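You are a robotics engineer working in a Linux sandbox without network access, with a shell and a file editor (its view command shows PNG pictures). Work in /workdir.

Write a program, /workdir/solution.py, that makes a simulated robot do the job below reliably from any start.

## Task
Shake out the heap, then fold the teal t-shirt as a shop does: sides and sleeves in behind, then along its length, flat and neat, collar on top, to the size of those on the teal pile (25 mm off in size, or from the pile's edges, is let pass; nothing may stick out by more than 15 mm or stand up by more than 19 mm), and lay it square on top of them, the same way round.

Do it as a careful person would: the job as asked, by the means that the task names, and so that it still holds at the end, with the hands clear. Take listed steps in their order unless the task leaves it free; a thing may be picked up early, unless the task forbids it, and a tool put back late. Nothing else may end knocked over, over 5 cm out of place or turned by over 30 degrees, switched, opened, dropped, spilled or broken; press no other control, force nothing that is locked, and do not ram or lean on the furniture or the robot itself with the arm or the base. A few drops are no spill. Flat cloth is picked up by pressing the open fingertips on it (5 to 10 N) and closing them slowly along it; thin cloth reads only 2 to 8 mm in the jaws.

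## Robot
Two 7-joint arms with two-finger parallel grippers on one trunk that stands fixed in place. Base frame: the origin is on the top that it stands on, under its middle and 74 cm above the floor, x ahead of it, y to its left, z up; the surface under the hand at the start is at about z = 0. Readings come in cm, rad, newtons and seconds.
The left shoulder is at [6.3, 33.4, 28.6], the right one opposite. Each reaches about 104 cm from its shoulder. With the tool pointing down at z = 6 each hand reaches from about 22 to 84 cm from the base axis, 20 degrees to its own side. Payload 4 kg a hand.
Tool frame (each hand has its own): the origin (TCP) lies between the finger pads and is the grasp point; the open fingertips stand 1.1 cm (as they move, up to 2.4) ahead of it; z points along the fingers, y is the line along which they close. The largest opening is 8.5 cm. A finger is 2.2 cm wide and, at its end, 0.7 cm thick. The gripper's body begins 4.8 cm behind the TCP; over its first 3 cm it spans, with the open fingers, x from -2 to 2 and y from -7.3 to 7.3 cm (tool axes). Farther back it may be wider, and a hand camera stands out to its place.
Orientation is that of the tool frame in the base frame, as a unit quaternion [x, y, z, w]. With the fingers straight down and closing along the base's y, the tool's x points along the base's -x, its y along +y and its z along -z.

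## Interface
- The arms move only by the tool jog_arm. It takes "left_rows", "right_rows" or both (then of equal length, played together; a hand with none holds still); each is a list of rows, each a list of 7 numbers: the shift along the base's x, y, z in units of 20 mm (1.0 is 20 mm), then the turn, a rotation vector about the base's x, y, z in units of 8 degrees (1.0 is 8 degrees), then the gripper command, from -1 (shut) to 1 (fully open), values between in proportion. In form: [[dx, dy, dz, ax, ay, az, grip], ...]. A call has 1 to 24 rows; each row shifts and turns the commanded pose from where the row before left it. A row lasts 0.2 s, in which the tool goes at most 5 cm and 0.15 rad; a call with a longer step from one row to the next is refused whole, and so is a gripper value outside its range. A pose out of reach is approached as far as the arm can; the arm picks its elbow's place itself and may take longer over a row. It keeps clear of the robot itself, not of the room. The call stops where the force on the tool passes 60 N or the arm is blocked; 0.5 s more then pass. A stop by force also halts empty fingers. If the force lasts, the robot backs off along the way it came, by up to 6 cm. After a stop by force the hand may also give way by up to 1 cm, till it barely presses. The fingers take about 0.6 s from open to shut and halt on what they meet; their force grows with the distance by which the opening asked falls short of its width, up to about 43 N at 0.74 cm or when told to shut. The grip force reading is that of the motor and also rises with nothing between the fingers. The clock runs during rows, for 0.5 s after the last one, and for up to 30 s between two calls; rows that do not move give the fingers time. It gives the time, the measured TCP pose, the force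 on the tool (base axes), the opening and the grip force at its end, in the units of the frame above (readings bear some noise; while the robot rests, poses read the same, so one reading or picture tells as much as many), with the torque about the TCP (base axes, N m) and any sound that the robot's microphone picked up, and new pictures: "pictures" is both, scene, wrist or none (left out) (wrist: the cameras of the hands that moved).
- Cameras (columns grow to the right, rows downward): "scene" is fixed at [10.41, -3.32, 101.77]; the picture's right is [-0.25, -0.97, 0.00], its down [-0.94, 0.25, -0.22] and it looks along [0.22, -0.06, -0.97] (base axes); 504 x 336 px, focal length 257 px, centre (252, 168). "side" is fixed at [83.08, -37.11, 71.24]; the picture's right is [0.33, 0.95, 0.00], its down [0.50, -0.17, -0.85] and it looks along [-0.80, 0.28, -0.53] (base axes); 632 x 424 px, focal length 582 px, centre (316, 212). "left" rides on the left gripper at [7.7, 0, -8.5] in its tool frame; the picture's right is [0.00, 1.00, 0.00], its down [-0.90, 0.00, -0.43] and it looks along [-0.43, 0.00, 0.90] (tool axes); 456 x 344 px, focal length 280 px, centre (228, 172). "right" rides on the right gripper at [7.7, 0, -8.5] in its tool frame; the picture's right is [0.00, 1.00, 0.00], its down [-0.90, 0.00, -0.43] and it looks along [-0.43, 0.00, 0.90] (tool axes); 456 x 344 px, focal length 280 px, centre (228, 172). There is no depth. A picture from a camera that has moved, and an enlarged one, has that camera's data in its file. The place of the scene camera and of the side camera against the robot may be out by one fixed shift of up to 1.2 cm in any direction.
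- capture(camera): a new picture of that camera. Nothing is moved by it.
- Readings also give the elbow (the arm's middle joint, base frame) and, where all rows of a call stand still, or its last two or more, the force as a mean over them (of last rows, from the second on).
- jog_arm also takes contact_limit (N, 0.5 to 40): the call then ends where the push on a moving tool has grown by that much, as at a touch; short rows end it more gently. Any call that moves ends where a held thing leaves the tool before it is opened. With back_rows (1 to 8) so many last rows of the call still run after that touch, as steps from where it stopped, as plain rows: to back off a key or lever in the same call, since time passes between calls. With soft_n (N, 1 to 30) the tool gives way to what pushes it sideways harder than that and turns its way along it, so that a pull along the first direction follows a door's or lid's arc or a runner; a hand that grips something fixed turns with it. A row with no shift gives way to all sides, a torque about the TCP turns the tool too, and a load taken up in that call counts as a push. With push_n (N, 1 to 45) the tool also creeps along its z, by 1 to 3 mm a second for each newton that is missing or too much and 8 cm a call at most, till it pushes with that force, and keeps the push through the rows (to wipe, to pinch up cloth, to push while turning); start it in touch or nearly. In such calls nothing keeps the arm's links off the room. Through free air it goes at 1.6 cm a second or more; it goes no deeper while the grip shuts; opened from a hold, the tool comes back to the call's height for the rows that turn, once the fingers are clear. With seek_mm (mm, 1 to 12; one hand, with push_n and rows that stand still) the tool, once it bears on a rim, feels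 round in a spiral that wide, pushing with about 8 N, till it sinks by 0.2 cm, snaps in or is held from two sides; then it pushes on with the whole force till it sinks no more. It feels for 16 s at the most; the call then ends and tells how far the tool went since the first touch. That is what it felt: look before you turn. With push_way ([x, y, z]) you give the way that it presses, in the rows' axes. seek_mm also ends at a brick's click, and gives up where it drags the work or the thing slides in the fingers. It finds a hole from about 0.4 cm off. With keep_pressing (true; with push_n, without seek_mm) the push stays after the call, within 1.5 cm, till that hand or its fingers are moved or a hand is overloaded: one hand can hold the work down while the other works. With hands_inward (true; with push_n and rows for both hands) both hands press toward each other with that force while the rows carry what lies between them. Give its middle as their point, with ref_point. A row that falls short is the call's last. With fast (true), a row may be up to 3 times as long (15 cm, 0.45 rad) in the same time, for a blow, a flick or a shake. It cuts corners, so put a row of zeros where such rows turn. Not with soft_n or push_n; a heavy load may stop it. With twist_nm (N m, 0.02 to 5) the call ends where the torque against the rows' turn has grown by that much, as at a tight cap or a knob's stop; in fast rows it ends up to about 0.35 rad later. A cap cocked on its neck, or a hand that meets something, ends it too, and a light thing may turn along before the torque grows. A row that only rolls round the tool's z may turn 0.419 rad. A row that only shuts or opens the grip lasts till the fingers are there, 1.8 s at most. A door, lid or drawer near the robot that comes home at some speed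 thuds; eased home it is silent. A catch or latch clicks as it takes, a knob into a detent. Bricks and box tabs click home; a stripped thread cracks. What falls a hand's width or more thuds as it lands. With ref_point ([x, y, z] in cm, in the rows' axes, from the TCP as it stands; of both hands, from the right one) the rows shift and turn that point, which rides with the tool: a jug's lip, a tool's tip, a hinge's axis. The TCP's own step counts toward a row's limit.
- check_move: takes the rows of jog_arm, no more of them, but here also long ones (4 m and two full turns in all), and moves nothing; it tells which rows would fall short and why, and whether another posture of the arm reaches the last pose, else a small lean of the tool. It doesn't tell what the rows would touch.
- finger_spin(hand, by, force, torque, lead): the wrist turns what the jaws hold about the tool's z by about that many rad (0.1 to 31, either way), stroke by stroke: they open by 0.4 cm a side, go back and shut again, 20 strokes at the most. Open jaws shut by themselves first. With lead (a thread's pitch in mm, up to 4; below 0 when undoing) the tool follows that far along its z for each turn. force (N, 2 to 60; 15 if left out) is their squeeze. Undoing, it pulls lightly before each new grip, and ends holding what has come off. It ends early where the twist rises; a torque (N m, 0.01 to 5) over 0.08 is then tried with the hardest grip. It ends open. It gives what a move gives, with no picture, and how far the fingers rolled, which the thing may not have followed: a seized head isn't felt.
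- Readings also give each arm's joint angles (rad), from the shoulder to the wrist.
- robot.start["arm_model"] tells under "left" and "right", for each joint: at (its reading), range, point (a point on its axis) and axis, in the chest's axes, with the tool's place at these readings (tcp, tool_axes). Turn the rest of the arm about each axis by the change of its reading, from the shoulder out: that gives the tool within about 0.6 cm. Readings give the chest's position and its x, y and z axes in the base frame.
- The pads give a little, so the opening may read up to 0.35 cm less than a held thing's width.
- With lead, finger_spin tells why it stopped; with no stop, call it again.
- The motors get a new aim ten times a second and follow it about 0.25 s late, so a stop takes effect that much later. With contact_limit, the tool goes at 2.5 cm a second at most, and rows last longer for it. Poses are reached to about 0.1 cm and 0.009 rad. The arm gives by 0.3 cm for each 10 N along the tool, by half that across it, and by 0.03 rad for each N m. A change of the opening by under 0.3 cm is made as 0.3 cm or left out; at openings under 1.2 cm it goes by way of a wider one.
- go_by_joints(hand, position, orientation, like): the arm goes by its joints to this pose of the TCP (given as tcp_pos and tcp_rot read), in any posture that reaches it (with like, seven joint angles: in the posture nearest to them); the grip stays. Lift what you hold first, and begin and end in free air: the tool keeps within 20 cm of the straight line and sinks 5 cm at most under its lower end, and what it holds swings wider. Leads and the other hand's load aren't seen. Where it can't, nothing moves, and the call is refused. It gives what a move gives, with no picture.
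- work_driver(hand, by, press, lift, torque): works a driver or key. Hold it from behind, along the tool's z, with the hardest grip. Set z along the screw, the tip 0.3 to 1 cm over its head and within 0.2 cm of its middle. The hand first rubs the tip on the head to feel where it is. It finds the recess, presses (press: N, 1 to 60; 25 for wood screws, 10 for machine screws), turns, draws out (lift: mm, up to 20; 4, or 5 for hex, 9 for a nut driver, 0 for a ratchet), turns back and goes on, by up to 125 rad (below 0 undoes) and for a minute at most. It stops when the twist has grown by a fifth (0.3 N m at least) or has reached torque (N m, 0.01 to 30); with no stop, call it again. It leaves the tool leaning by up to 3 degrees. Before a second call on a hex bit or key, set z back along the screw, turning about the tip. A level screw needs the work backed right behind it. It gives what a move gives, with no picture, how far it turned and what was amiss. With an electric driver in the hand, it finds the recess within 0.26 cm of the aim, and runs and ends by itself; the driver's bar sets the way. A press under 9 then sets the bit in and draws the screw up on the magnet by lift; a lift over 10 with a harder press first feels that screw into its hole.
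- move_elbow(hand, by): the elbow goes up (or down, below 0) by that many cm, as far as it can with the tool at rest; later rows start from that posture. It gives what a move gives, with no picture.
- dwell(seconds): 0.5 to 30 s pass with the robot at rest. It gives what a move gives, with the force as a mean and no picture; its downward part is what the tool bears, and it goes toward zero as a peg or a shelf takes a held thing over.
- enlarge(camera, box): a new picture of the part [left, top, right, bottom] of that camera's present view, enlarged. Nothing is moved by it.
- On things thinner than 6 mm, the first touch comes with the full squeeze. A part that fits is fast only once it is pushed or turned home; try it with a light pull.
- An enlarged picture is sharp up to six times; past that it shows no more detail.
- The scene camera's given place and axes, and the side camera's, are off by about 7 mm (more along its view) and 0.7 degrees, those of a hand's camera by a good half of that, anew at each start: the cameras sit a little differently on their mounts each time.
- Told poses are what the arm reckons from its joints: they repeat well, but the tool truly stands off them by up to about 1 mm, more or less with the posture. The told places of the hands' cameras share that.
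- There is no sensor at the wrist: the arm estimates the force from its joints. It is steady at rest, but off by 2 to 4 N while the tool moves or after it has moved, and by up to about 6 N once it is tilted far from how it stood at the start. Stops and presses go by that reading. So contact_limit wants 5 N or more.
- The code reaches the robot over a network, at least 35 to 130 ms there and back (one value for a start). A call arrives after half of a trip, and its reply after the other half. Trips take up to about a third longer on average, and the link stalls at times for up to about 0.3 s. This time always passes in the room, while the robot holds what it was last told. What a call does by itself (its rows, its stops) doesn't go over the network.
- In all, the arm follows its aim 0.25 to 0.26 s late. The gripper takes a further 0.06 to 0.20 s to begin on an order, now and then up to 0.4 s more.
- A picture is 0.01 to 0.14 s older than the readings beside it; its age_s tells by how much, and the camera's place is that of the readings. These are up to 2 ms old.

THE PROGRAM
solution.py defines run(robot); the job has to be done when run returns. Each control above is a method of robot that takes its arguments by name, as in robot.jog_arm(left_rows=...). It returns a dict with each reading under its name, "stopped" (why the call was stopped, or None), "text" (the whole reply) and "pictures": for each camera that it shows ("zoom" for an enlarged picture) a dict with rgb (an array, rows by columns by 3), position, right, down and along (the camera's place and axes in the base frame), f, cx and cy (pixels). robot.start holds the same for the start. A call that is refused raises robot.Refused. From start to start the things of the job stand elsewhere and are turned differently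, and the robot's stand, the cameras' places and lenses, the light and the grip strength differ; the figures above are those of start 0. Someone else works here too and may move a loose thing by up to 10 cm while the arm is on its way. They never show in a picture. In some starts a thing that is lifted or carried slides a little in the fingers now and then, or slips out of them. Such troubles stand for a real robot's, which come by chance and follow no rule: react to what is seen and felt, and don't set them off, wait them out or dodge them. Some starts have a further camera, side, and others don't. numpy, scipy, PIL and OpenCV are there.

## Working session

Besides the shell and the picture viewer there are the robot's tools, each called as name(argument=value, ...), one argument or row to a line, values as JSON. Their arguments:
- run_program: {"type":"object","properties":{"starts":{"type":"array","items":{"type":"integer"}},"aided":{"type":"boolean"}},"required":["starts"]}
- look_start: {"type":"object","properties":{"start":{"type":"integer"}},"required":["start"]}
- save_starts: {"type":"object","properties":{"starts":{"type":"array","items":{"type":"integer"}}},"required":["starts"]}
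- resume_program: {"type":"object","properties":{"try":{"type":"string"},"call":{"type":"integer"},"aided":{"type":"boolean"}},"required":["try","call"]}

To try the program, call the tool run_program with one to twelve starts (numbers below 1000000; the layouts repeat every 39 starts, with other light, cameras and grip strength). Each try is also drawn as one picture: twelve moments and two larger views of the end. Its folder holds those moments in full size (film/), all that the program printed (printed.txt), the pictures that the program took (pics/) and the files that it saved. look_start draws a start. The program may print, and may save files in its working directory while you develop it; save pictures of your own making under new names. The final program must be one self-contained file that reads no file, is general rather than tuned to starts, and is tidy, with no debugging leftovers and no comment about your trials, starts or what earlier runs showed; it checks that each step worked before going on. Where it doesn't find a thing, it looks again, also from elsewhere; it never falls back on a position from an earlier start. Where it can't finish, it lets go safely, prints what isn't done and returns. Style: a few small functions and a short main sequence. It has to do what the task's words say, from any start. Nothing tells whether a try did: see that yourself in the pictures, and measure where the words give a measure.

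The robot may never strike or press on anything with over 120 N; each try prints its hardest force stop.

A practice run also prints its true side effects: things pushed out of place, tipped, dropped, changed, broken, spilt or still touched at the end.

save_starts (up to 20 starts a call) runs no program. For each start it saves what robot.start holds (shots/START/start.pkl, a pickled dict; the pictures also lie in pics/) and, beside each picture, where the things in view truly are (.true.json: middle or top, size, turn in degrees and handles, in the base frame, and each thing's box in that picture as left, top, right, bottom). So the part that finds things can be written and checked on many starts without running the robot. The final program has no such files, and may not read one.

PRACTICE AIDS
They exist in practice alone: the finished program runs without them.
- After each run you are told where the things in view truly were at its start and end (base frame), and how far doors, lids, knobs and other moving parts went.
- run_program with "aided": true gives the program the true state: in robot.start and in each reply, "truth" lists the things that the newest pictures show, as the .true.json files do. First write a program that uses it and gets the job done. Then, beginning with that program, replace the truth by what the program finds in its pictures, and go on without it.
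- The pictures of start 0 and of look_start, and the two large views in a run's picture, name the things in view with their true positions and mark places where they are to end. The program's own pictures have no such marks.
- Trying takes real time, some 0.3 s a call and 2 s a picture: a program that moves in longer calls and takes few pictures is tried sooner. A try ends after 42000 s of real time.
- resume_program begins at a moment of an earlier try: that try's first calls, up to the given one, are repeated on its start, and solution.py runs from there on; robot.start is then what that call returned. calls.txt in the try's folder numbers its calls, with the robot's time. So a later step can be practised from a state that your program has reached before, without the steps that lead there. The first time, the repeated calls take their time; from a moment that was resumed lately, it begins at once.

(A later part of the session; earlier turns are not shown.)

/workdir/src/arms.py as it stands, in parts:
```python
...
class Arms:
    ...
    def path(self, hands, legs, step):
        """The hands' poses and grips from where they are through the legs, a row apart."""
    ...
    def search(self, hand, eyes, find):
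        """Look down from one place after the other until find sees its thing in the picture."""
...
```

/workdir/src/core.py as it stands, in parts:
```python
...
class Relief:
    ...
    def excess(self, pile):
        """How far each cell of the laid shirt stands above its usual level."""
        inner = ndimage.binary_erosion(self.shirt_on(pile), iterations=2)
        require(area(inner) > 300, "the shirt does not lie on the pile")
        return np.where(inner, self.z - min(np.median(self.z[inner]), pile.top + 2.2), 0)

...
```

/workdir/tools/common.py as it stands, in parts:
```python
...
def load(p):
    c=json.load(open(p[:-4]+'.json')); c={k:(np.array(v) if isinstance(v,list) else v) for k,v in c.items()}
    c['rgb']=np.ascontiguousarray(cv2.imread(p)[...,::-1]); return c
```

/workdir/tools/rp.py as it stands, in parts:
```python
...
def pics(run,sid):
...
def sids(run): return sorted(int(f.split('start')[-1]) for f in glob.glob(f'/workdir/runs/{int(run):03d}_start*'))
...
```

View /workdir/view/a.png

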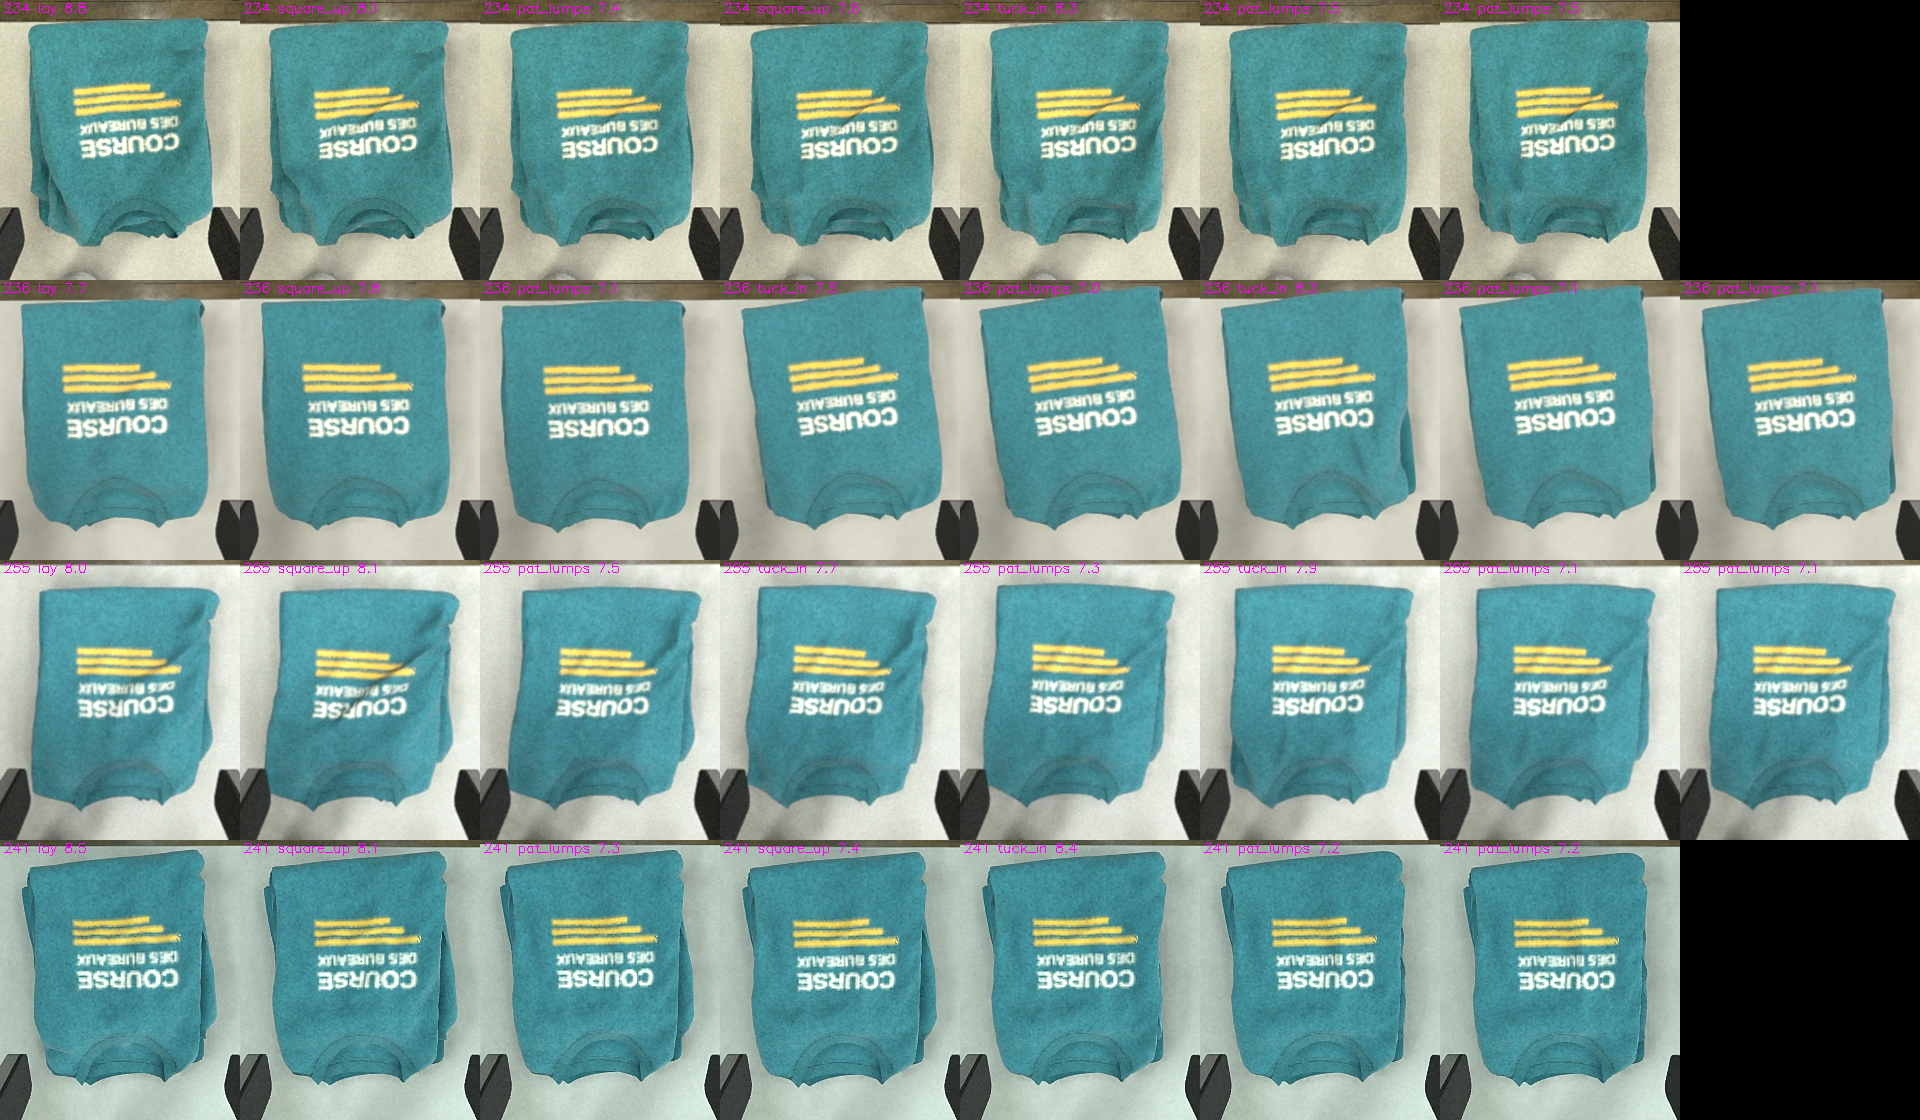

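```bash
cd /workdir; grep -h "## pile" runs/024_*/log.txt | awk 'NR%2==0' | cut -c1-150; grep -h "## true" runs/024_start236/log.txt | head -1; grep -n "tuck" runs/024_start236/log.txt | cut -c1-220; python - <<'E'
import json,glob
f=sorted(glob.glob('/workdir/shots/*/pics/*scene.true.json'))
print(len(f)); 
if f: print(open(f[0]).read()[:2500])
E
```

```text
## pile pile={middle=[37.3, 24.8, 0.0] heading=-0.0 length=34.5 width=27.9 top=3.87 hem_y=1.75 print=[8.5, 0.8, -3.5] far=57.3}
## pile pile={middle=[46.4, 40.3, 0.0] heading=3.81 length=35.14 width=28.1 top=3.85 hem_y=15.28 print=[8.5, 1.1, -3.2] far=67.2}
## pile pile={middle=[51.9, 39.2, 0.0] heading=-0.0 length=35.4 width=28.5 top=3.63 hem_y=14.15 print=[8.9, 1.4, -1.7] far=72.0}
## pile pile={middle=[44.7, 29.8, 0.0] heading=5.44 length=35.45 width=28.44 top=3.89 hem_y=6.81 print=[8.6, 1.2, -3.5] far=67.2}
## pile pile={middle=[50.9, 22.5, 0.0] heading=6.58 length=35.13 width=28.2 top=3.84 hem_y=-0.51 print=[8.6, 0.9, -3.8] far=72.3}
## pile pile={middle=[47.5, 34.5, 0.0] heading=0.0 length=35.7 width=28.2 top=3.87 hem_y=11.5 print=[8.8, 1.3, -2.1] far=67.8}
## pile pile={middle=[52.3, 29.8, 0.0] heading=0.0 length=35.1 width=27.9 top=3.87 hem_y=6.85 print=[8.8, 1.3, -2.0] far=72.3}
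## pile pile={middle=[41.7, 41.0, 0.0] heading=3.65 length=35.19 width=28.31 top=3.85 hem_y=15.99 print=[8.7, 0.6, -4.1] far=62.1}
## pile pile={middle=[47.4, 25.2, 0.0] heading=0.0 length=35.4 width=28.2 top=3.88 hem_y=2.2 print=[8.6, 1.5, -1.9] far=68.4}
## pile pile={middle=[39.6, 19.6, 0.0] heading=-4.09 length=34.67 width=27.7 top=3.84 hem_y=-3.39 print=[8.4, 1.0, -3.5] far=62.4}
## pile pile={middle=[43.2, 35.4, 0.0] heading=0.0 length=34.2 width=27.6 top=3.87 hem_y=12.4 print=[8.6, 0.6, -3.3] far=66.9}
## pile pile={middle=[48.7, 29.9, 0.0] heading=-9.46 length=35.36 width=28.36 top=3.65 hem_y=6.91 print=[8.6, 1.2, -2.9] far=72.3}
## true [([46.4, 39.9, 2.9], 94.0), ([44.7, 40.2, 0.9], 91.0)]
218:## tuck side=1.0 at=[-13.5, -9.3, -6.6, -3.9, -1.2, 2.7, 6.0] most=1.35
219:172 tidy/tuck_in/move t=416.6 real=6231 | [31.69, 57.81, 20.24] F[0.1, -1.3, -0.5] w0.0/30.0 q[-0.7, 0.2, 0.1] | [42.04, -24.83, 35.04] F[-0.6, -2.2, 0.0] w8.47/0.1 q[0.8, 0.1, 0.6] 
220:173 tidy/tuck_in/move t=422.1 real=6306 | [35.95, 58.02, 6.68] F[-0.7, -1.0, -0.1] w0.0/29.9 q[-0.6, 0.6, 0.1] | [42.04, -24.82, 35.05] F[-0.7, -2.3, 0.1] w8.47/0.1 q[0.8, 0.1, 0.6] 
221:174 tidy/tuck_in/move t=427.5 real=6373 | [44.16, 55.83, 6.65] F[-0.9, 0.0, -0.3] w0.0/29.9 q[-0.5, 0.6, 0.1] | [42.04, -24.84, 35.04] F[-0.6, -2.3, 0.2] w8.47/0.1 q[0.8, 0.1, 0.6] 
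222:175 tidy/tuck_in/move t=432.9 real=6461 | [51.42, 54.95, 6.72] F[-0.7, -2.3, 0.1] w0.0/30.4 q[-0.4, 0.7, 0.1] | [42.03, -24.85, 35.03] F[-0.6, -2.2, 0.2] w8.47/0.0 q[0.8, 0.1, 0.6] 
223:176 tidy/tuck_in/move t=435.2 real=6471 | [51.15, 59.11, 22.72] F[-1.0, -1.3, -1.0] w0.0/30.3 q[-0.4, 0.6, 0.2] | [42.04, -24.84, 35.04] F[-0.6, -2.3, 0.3] w8.47/0.0 q[0.8, 0.1, 0.6] 
230:## did what=tuck_in faults=[]
245:## tuck side=-1.0 at=[-11.4, -8.7, -5.4, -2.7, 0.0] most=2.05
246:193 tidy/tuck_in/move t=480.6 real=6870 | [36.37, 20.5, 20.22] F[-1.6, 0.8, 1.4] w0.0/31.1 q[0.3, 0.2, -0.1] | [42.04, -24.84, 35.04] F[-0.7, -1.9, -0.2] w8.47/0.1 q[0.8, 0.1, 0.6] 
247:194 tidy/tuck_in/move t=485.9 real=7000 | [39.02, 20.59, 6.71] F[-1.6, 0.2, 0.2] w0.0/31.1 q[0.3, 0.5, -0.1] | [42.04, -24.84, 35.04] F[-0.8, -1.9, -0.2] w8.47/0.0 q[0.8, 0.1, 0.6] 
248:195 tidy/tuck_in/move t=491.3 real=7115 | [47.54, 24.64, 6.72] F[-0.4, -1.5, -0.3] w0.0/31.0 q[0.1, 0.6, -0.1] | [42.04, -24.83, 35.04] F[-0.7, -1.8, -0.2] w8.47/0.0 q[0.8, 0.1, 0.6] 
249:196 tidy/tuck_in/move t=494.5 real=7174 | [47.75, 21.24, 22.78] F[-1.6, -1.2, -1.1] w0.0/30.8 q[0.2, 0.4, -0.1] | [42.04, -24.84, 35.03] F[-0.7, -1.7, -0.2] w8.47/0.0 q[0.8, 0.1, 0.6] 
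256:## did what=tuck_in faults=['the height is off by 2.5']
39
{"time_s": 0.0, "things": [{"name": "teal t-shirt", "centre": [18.2, -11.7, 4.4], "corners": [[26.0, -20.1, 0.3], [26.8, 2.0, 0.7], [11.3, -0.4, 0.2], [10.8, -18.2, 6.2]], "top_z": 14.5, "own_corners": [[27.6, -12.3, 0.4], [16.8, -13.4, 0.2], [28.1, -0.2, 1.2], [24.0, -18.6, 0.1]], "lies_open": 0.12, "neck": [7.7, -6.9, 0.4], "box": [231, 176, 297, 234]}, {"name": "folded teal t-shirt", "centre": [36.9, 24.4, 2.9], "size": [28.6, 37.2, 2.0], "yaw": 90.0, "tilt": 0, "foot_top_z": [2.0, 3.9], "box": [127, 130, 210, 230]}, {"name": "folded teal t-shirt", "centre": [35.1, 25.3, 0.9], "size": [28.6, 37.2, 2.0], "yaw": 87.0, "tilt": 0, "foot_top_z": [-0.4, 2.2], "box": [135, 136, 208, 231]}]}
```

```bash
cd /workdir; cat > tools/hcal.py <<'E'
"""stereo top against true top for every survey"""
import sys,re,os,pickle; sys.path.insert(0,os.path.dirname(__file__))
from rp import *
from types import SimpleNamespace as NS
from multiprocessing import Pool
G={}; exec(open('/workdir/src/core.py').read(),G); way=G['way']
def one(a):
    run,sid=a; out=[]
    log=open(f'/workdir/runs/{int(run):03d}_start{sid}/log.txt').read()
    E=[p for p in pics(run,sid) if re.search('^tidy',p[0])]
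    m=re.findall(r'## pile pile=\{middle=(\[.*?\]) heading=(\S+) length=(\S+) width=(\S+) top=(\S+)',log)[-1]
    pile=NS(middle=np.array(eval(m[0])),heading=float(m[1]),length=float(m[2]),width=float(m[3]),top=float(m[4]))
    for k in range(0,len(E),2):
        P=[load(p[1]) for p in E[k:k+2]]; rel=G['Relief'](P,pile); ex=rel.excess(pile); c=np.unravel_index(ex.argmax(),ex.shape)
        out.append((sid,k//2,E[k][2]['top'],rel.z[c],ex[c],rel.u[c],rel.v[c],P,pile))
    return out
if __name__=='__main__':
    R=sum(Pool(6).map(one,[(sys.argv[1],s) for s in sids(sys.argv[1])]),[])
    pickle.dump(R,open(f'/workdir/old/surveys{sys.argv[1]}.pkl','wb'))
    for r in R: print('%d %d true %.1f stereo %.1f excess %.1f at %.1f %.1f'%r[:7], '  <<<' if abs(r[2]-r[3])>0.45 else '')
    d=np.array([r[3]-r[2] for r in R]); print(d.mean(),np.median(d),d.std())
E
nproc; time python tools/hcal.py 024
```

```text
2
234 0 true 8.8 stereo 8.4 excess 2.3 at -4.8 9.4 
234 1 true 8.1 stereo 7.4 excess 1.3 at -6.3 8.5   <<<
234 2 true 7.4 stereo 6.7 excess 1.0 at 4.2 11.8   <<<
234 3 true 7.6 stereo 6.8 excess 1.2 at -7.2 8.2   <<<
234 4 true 8.3 stereo 8.4 excess 2.5 at 0.6 -11.3 
234 5 true 7.5 stereo 7.1 excess 1.4 at -6.9 8.2 
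234 6 true 7.5 stereo 6.8 excess 1.2 at -6.9 7.6   <<<
236 0 true 7.7 stereo 8.0 excess 1.9 at -4.5 13.9 
236 1 true 7.8 stereo 8.0 excess 1.9 at -3.3 13.6 
236 2 true 7.1 stereo 6.9 excess 0.8 at 10.8 12.4 
236 3 true 7.5 stereo 7.5 excess 1.5 at 0.3 12.1 
236 4 true 7.0 stereo 7.1 excess 1.0 at 12.6 12.1 
236 5 true 8.3 stereo 8.6 excess 2.5 at -4.5 -11.6 
236 6 true 7.1 stereo 7.7 excess 1.6 at 18.3 11.5   <<<
236 7 true 7.1 stereo 7.1 excess 1.0 at 12.3 11.8 
240 0 true 8.4 stereo 8.7 excess 2.9 at -6.9 -10.7 
240 1 true 8.1 stereo 8.2 excess 2.4 at -3.9 7.9 
240 2 true 7.3 stereo 7.0 excess 1.2 at -6.0 -10.1 
240 3 true 7.3 stereo 7.2 excess 1.4 at -6.9 -9.8 
240 4 true 7.3 stereo 6.8 excess 1.2 at -7.2 -9.2   <<<
240 5 true 7.3 stereo 7.0 excess 1.2 at 9.9 11.5 
241 0 true 8.5 stereo 8.5 excess 2.4 at -1.8 8.2 
241 1 true 8.1 stereo 8.0 excess 1.9 at -5.4 -6.8 
241 2 true 7.3 stereo 7.2 excess 1.1 at -5.7 -5.9 
241 3 true 7.4 stereo 7.4 excess 1.3 at -5.1 -3.5 
241 4 true 8.4 stereo 8.2 excess 2.1 at -1.5 -11.9 
241 5 true 7.2 stereo 7.0 excess 0.9 at -6.0 -2.9 
241 6 true 7.2 stereo 7.1 excess 1.0 at -6.6 -12.2 
245 0 true 7.6 stereo 7.4 excess 1.4 at -2.4 -11.3 
245 1 true 7.3 stereo 7.0 excess 1.0 at 14.7 11.8 
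245 2 true 7.3 stereo 6.9 excess 0.9 at -7.2 12.7 
245 3 true 7.1 stereo 7.7 excess 1.8 at 18.3 0.1   <<<
245 4 true 7.1 stereo 6.5 excess 0.7 at -7.2 4.9   <<<
249 0 true 8.1 stereo 7.9 excess 1.8 at -2.1 -13.4 
249 1 true 7.4 stereo 7.3 excess 1.2 at -3.9 6.1 
249 2 true 8.4 stereo 8.2 excess 2.1 at -6.3 11.2 
249 3 true 7.4 stereo 7.3 excess 1.2 at -4.8 5.8 
249 4 true 7.0 stereo 7.1 excess 1.0 at 9.0 7.6 
250 0 true 7.7 stereo 7.9 excess 1.8 at -6.0 -13.1 
250 1 true 7.7 stereo 7.4 excess 1.4 at 14.1 -12.5 
250 2 true 8.4 stereo 8.2 excess 2.2 at -3.9 -12.2 
250 3 true 7.8 stereo 7.2 excess 1.2 at 15.0 -13.1   <<<
250 4 true 7.8 stereo 7.3 excess 1.3 at 15.6 -12.8   <<<
250 5 true 7.7 stereo 7.5 excess 1.5 at 12.9 -12.8 
253 0 true 7.5 stereo 7.4 excess 1.5 at 0.9 12.7 
253 1 true 7.3 stereo 8.5 excess 2.4 at 17.7 9.7   <<<
253 2 true 8.8 stereo 8.7 excess 2.7 at -5.7 -9.8 
253 3 true 7.1 stereo 8.0 excess 1.9 at 17.7 10.0   <<<
253 4 true 7.1 stereo 7.7 excess 1.8 at 18.3 9.1   <<<
253 5 true 7.1 stereo 8.1 excess 2.0 at 18.0 9.1   <<<
254 0 true 8.0 stereo 8.2 excess 2.1 at -3.0 -14.0 
254 1 true 7.9 stereo 7.9 excess 1.8 at 7.8 12.1 
254 2 true 7.7 stereo 7.4 excess 1.3 at 14.4 -11.9 
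254 3 true 8.5 stereo 8.7 excess 2.6 at -1.8 -12.5 
254 4 true 7.2 stereo 7.3 excess 1.2 at 14.4 -12.5 
254 5 true 7.1 stereo 7.0 excess 0.9 at -1.5 -14.0 
255 0 true 8.0 stereo 7.5 excess 1.5 at -6.9 1.6   <<<
255 1 true 8.1 stereo 7.4 excess 1.4 at 2.4 -13.1   <<<
255 2 true 7.5 stereo 7.1 excess 1.4 at 9.6 10.9 
255 3 true 7.7 stereo 7.2 excess 1.3 at -4.5 13.0   <<<
255 4 true 7.3 stereo 7.0 excess 1.2 at -6.9 13.9 
255 5 true 7.9 stereo 7.6 excess 1.9 at -6.6 11.5 
255 6 true 7.1 stereo 6.7 excess 0.9 at 15.0 -6.2 
255 7 true 7.1 stereo 7.2 excess 1.2 at 10.5 11.5 
259 0 true 7.8 stereo 7.6 excess 1.5 at -7.8 12.4 
259 1 true 7.4 stereo 6.8 excess 0.9 at 12.0 10.9   <<<
259 2 true 7.4 stereo 6.8 excess 0.9 at 12.0 10.9   <<<
259 3 true 7.4 stereo 6.7 excess 1.0 at 12.6 10.9   <<<
264 0 true 8.3 stereo 8.2 excess 2.4 at -4.2 -12.2 
264 1 true 7.7 stereo 7.5 excess 1.7 at 4.5 -11.6 
264 2 true 7.2 stereo 6.8 excess 1.0 at -5.1 -9.8 
264 3 true 8.3 stereo 8.1 excess 2.2 at -6.6 12.4 
264 4 true 7.1 stereo 6.5 excess 0.8 at -7.2 13.3   <<<
264 5 true 7.1 stereo 6.9 excess 1.1 at -7.2 13.0 
264 6 true 7.1 stereo 6.8 excess 1.0 at 2.4 -13.4 
-0.13733333333333297 -0.1999999999999993 0.392521195464511
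real	0m10.999s
user	0m20.518s
sys	0m0.849s
```

```bash
cd /workdir; ls old; tail -32 old/src21/main.py; grep -l "## back" runs/*/log.txt; cat tools/fake.py
```

```text
src12
src15
src16
src17
src18
src19
src20
src21
src22
src23
src8
surveys024.pkl
    p = min(relief.xyz[raised], key=lambda p: np.linalg.norm(p - collar))
    note("back", p=p, collar=collar)
    p += unit(collar - p) * min(3.5, np.linalg.norm(collar - p))
    arms.park("left")
    arms.go("right", [44, 0, 32], 50)
    arms.take({"right": (p, pile.heading + 70)}, inward=2 * way(pile.heading), level=pile.top + 1.5)


# ---------------------------------------------------------------- the job

def do_job(robot):
    arms, pile = Arms(robot), None
    for _ in range(ROUNDS):
        try:
            if pile:
                take_again(arms, pile)
            else:
                pile = find_pile(arms)
                take_tip(arms, pile, 0)
            plan = shake_out(arms, pile)
            plan = fold_first_side(arms, pile, plan)
            plan = fold_second_side(arms, pile, plan)
            packet = check_packet(arms, pile, *fold_length(arms, pile, plan))
            lay_on_pile(arms, pile, *packet)
            amiss = faults(pat_flat(arms, pile), pile)
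            break
        except (Trouble, robot.Refused) as trouble:
            amiss = [str(trouble)]
            note("TROUBLE", amiss=amiss[0])
    with suppress(Trouble, robot.Refused):
        put_down(arms, pile)
    print("Not done: " + "; ".join(amiss) if amiss else "The shirt lies folded on the pile.")
runs/020_start101/log.txt
runs/020_start103/log.txt
runs/020_start108/log.txt
runs/020_start78/log.txt
runs/020_start80/log.txt
runs/020_start84/log.txt
runs/020_start85/log.txt
runs/020_start86/log.txt
runs/020_start90/log.txt
runs/020_start91/log.txt
runs/020_start97/log.txt
runs/020_start99/log.txt
"""kinematic dry run with schematic pictures: checks that code runs, poses have margin and arms keep apart"""
import sys,pickle,numpy as np,os,json,glob,cv2
sys.path.insert(0,'/workdir/tools'); from common import project
from scipy.spatial.transform import Rotation as Rot
os.makedirs('/tmp/dry',exist_ok=True)
src=open('/workdir/solution.py').read()
LIM = np.array([3.05, 2.19, 3.05, 2.53, 3.05, 2.04, 3.05])
def layout(sid):
    T={'p':dict(centre={8:[50,37],25:[42.4,35]}.get(sid),yaw=88)}
    for f in glob.glob(f'/workdir/shots/{sid}/pics/*.true.json'):
        for t in json.load(open(f))['things']:
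            if t['name']=='teal t-shirt': T['s']=t
            elif t['name'].startswith('folded') and t['centre'][2]>2: T['p']=t
    return T
def balls(h,p,R):
    q=G['posture'](h,p,R); s=G['SIDE'][h]; M=R.as_matrix(); p=np.array(p); S=np.array([6,33*s,28.57]); az=-s*q[0]
    E=S+42.08*np.array([np.sin(q[1])*np.cos(az),np.sin(q[1])*np.sin(az),np.cos(q[1])]); W=p-30.95*M[:,2]
    o=[(a+(b-a)*t,r) for a,b,r in ((S*[1,1,0],S,4.6),(S,E,5.5),(E,W,4.8),(W,p-8*M[:,2],4.6)) for t in np.linspace(0,1,10)]
    o+=[(p+M@[7.7,0,-9.5],3),(p,1.5),(p+M@[0,4.5,-6],2.5),(p+M@[0,-4.5,-6],2.5)]
    return np.array([x[0] for x in o]),np.array([x[1] for x in o])
def stack():
    fr,st=sys._getframe(1),[]
    while fr: st.append(fr.f_code.co_name); fr=fr.f_back
    return st
TOP=[(2,-9.7),(0,-7.7),(1.7,-4.5),(2.2,0),(1.7,4.5),(0,7.7),(2,9.7)]
HALF=[(6.8,20.8),(17.3,36),(29.8,29.6),(28.4,24.3),(67.5,22.7)]
MIR=lambda l:[(u,-v) for u,v in l[::-1]]
STAGES=('lay_diagonal','draw_over_edge','fold_second_side','fold_length','lay_on_pile')
class R:
    dry=1
    class Refused(Exception): pass
    def __init__(s,sid):
        s.start=pickle.load(open(f'/workdir/shots/{sid}/start.pkl','rb')); s.s=dict(s.start); s.t=0; s.bad={}; T=layout(sid)
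        s.p=np.array(T['p']['centre'][:2]); s.yaw=T['p']['yaw']-90; s.far=57+5*np.ceil((s.p[0]-37.5)/5)
        s.heap=np.array(T['s']['centre'][:2]); s.tip=np.array(T['s']['own_corners'][2][:2]); s.rel={}; s.stage='heap'; s.drags=0; s.O=None
    def out(s): s.s=dict(s.s,t=round(s.t,1),text='',stopped=None); return s.s
    def flag(s,k,v,info):
        st=[x for x in stack() if x not in('flag','chk','jog_arm','call','jog','move','go_by_joints')]; i=max(i for i,x in enumerate(st) if x in('do_job','test_job')); k=('/'.join(st[:i][::-1][:3]),k)
        if k not in s.bad or v<s.bad[k][0]: s.bad[k]=(round(float(v),2),info)
    def chk(s):
        B={}
        for h in ('left','right'):
            p,R=s.s[h+'_tcp_pos'],Rot.from_quat(s.s[h+'_tcp_rot']); q=G['posture'](h,p,R); m=min((LIM-abs(q)).min(),q[3]-0.3); s.s[h+'_joint angles']=q.tolist()
            if s.t>7 and not m>0.03: s.flag('lim '+h,m if m==m else -9,(np.round(p).tolist(),np.round(q,1).tolist()))
            if s.t>7 and q[1]<-0.25 and s.s[h+'_width']==0.4 and 'overview' not in stack(): s.flag('q2 '+h,q[1],np.round(p).tolist())
            B[h]=balls(h,p,R); c,r=B[h]; g=(np.hypot(c[:,0],c[:,1])-r-np.where(c[:,2]<8,7,3)).min()
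            if s.t>7 and g<3: s.flag('pole '+h,g,np.round(p).tolist())
            g=(np.linalg.norm(c[30:,None]-c[:10],axis=2)-r[30:,None]-r[:10]).min()
            if g<3: s.flag('base '+h,g,np.round(p).tolist())
            g=(c[30:41,2]-r[30:41]).min()
            if g<1: s.flag('table '+h,g,np.round(p).tolist())
        g=(np.linalg.norm(B['left'][0][:,None]-B['right'][0],axis=2)-B['left'][1][:,None]-B['right'][1]); ij=np.unravel_index(g.argmin(),g.shape); g=g.min()
        if g<3 and s.t>7: s.flag('arms',g,[np.round(s.s[h+'_tcp_pos']).tolist() for h in B]+[int(i) for i in ij])
    def go_by_joints(s,hand,position,orientation,like=None):
        s.s=dict(s.s); s.s[hand+'_tcp_pos']=position; s.s[hand+'_tcp_rot']=orientation; s.t+=4; s.chk(); return s.out()
    def jog_arm(s,**k):
        s.s=dict(s.s); n=max(len(k.get(h+'_rows') or []) for h in ('left','right')); assert 0<n<=24
        if 'contact_limit' in k: n=n*5//9
        for i in range(n):
            for h in ('left','right'):
                rows=k.get(h+'_rows')
                if not rows: continue
                r=np.array(rows[i]); f=3 if k.get('fast') else 1
                assert np.linalg.norm(r[:3])*2<=5*f and np.radians(np.linalg.norm(r[3:6])*8)<=0.15*f and -1<=r[6]<=1,r
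                s.s[h+'_tcp_pos']=(np.array(s.s[h+'_tcp_pos'])+2*r[:3]).round(3).tolist()
                s.s[h+'_tcp_rot']=(Rot.from_rotvec(np.radians(8*r[3:6]))*Rot.from_quat(s.s[h+'_tcp_rot'])).as_quat().tolist()
                if s.s[h+'_width']<=0.4 and r[6]>-0.9 and 'set_grip' in stack():
                    st=stack(); p=np.array(s.s[h+'_tcp_pos'][:2])
                    if 'put_down' in st and 'release' in st: s.stage='heap'; s.heap=p+[12,-12]; s.tip=p; s.drags=0
                    for name in STAGES:
                        if name in st: s.stage=name; s.rel[h]=p; s.drags+=(name=='draw_over_edge' and h=='right'); break
                if 'catch_lowest' in stack(): s.drags=0; s.stage='heap'
                s.s[h+'_width']=max(0.4,(r[6]+1)*4.25); s.s[h+'_grasp_force']=30
            s.chk()
        s.t+=0.5+0.2*n; return s.out()
    def capture(s,camera):
        if camera not in('left','right'): return dict(s.out(),pictures={camera:None})
        R_=Rot.from_quat(s.s[camera+'_tcp_rot']); p=np.array(s.s[camera+'_tcp_pos'])
        c=dict(position=p+R_.apply([7.7,0,-8.5]),right=R_.apply([0,1,0]),down=R_.apply([-0.9023,0,-0.4311]),along=R_.apply([-0.4311,0,0.9023]),f=280,cx=228,cy=172)
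        im=np.full((344,456,3),(70,55,30),np.uint8); way=G['way']; TEAL=(40,125,130); YEL=(220,190,70)
        def poly(P,col):
            P=np.array(P,float); P=np.concatenate([a+(b-a)*np.linspace(0,1,20)[:,None] for a,b in zip(P,np.roll(P,-1,0))]); P=P[(P-c['position'])@c['along']>2]
            if len(P)>2: cv2.fillPoly(im,[np.int32(np.clip(project(c,P),-4000,4000)*8-4)],col,shift=3)
        def shirt(O,h,out,z,up=0):
            f=lambda l:[np.minimum(np.r_[O[:2],z]+u*way(h)+v*way(h+90),[s.far+1,99,99]) for u,v in l]
            poly(f(out),TEAL)
            if up: poly(f([(24,-8),(28.5,-8),(28.5,8),(24,8)]),YEL)
        poly([(-10,s.p[1]-97,0),(s.far,s.p[1]-97,0),(s.far,s.p[1]+25,0),(-10,s.p[1]+25,0)],(190,190,180))
        shirt(s.p-18.6*way(s.yaw)[:2],s.yaw,TOP+[(4,14.3),(37.2,14.3),(37.2,-14.3),(4,-14.3)],3.9,1)
        L=np.array(s.s['right_tcp_pos']); st=stack(); rect=lambda l:TOP+[(4,13.5),(l,13.6-l*0.028),(l,-13.6+l*0.028),(4,-13.5)]
        if 'catch_lowest' in st: L=np.array(s.s[('right' if camera=='left' else 'left')+'_tcp_pos']); poly([L,L+[9,0,-40],L+[6,0,-62],L+[4,3,-71],L+[-8,0,-55],L+[-7,0,-30]],TEAL)
        elif s.stage=='heap':
            a=G['bearing'](s.tip-s.heap); poly([np.r_[s.tip,0]]+[np.r_[s.heap,0]+11*way(a+t) for t in range(30,340,20)],TEAL)
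        elif s.stage=='lay_diagonal': shirt(s.rel['right']+[19,9],137,TOP+HALF+MIR(HALF),0.3)
        elif s.stage=='draw_over_edge' and s.drags<3: shirt(s.rel['right']+[19,-8.8],91,TOP+[(6.8,21),(67.5,22.7)]+MIR(HALF),0.3,s.drags==2)
        elif s.stage=='draw_over_edge': s.O=s.rel['right']+[13,-6]; shirt(s.O,90,TOP+[(4,13.5),(67.5,11.8)]+MIR(HALF),0.3)
        elif s.stage=='fold_second_side' and 'look' in st: shirt(s.O,90,rect(67.5),0.3)
        elif s.stage=='fold_second_side': s.O=L[:2]+[-15.5,-20.5]; shirt(s.O,82,rect(36),0.3)
        elif s.stage=='fold_length': shirt(s.O,82,rect(36.5),1.3)
        else: shirt(s.p-18.3*way(s.yaw)[:2],s.yaw,rect(36.5),6,1)
        return dict(s.out(),pictures={camera:dict(c,rgb=im)})
    def dwell(s,seconds): s.t+=seconds; return s.out()
def patch(G,r):
    old=G['Relief'].__init__
    def init(s,pics,pile):
        C=G['CELL']; way=G['way']
        s.u,s.v=np.meshgrid(np.arange(-24,24,C),np.arange(-20,20,C),indexing='ij')
        s.xyz=pile.middle+s.u[...,None]*way(pile.heading)+s.v[...,None]*way(pile.heading+90)
        s.cloth=(abs(s.u)<18.3)&(abs(s.v)<14.2); s.yellow=(abs(s.u-8)<2.2)&(abs(s.v)<8); s.z=np.where(s.cloth,3.9,0.)
        if r.stage=='lay_on_pile':
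            s.cloth|=(abs(s.u+3)<10)&(s.v>-14.9)&(s.v<16.6)|(abs(s.u-15)<2)&(abs(s.v)<16); s.z=5.9*s.cloth
            for u,v in ((-16,-12),(-16,12),(-15,0),(-10.5,-12.5),(-10.5,12.5),(-10.5,0),(10.5,12.5),(10.5,-12.5),(17,12.5),(17,-12.5),(17,0)): s.z+=0.8*(np.hypot(s.u-u,s.v-v)<0.5)
    G['Relief'].__init__=init
os.chdir('/tmp/dry')
for sid in map(int,sys.argv[1:]):
    open('log.txt','w'); G={}; exec(src,G); r=R(sid); patch(G,r); G['run'](r); print('start',sid,'time',round(r.t),r.stage)
    for k,v in r.bad.items(): print('   ',k,v)
```

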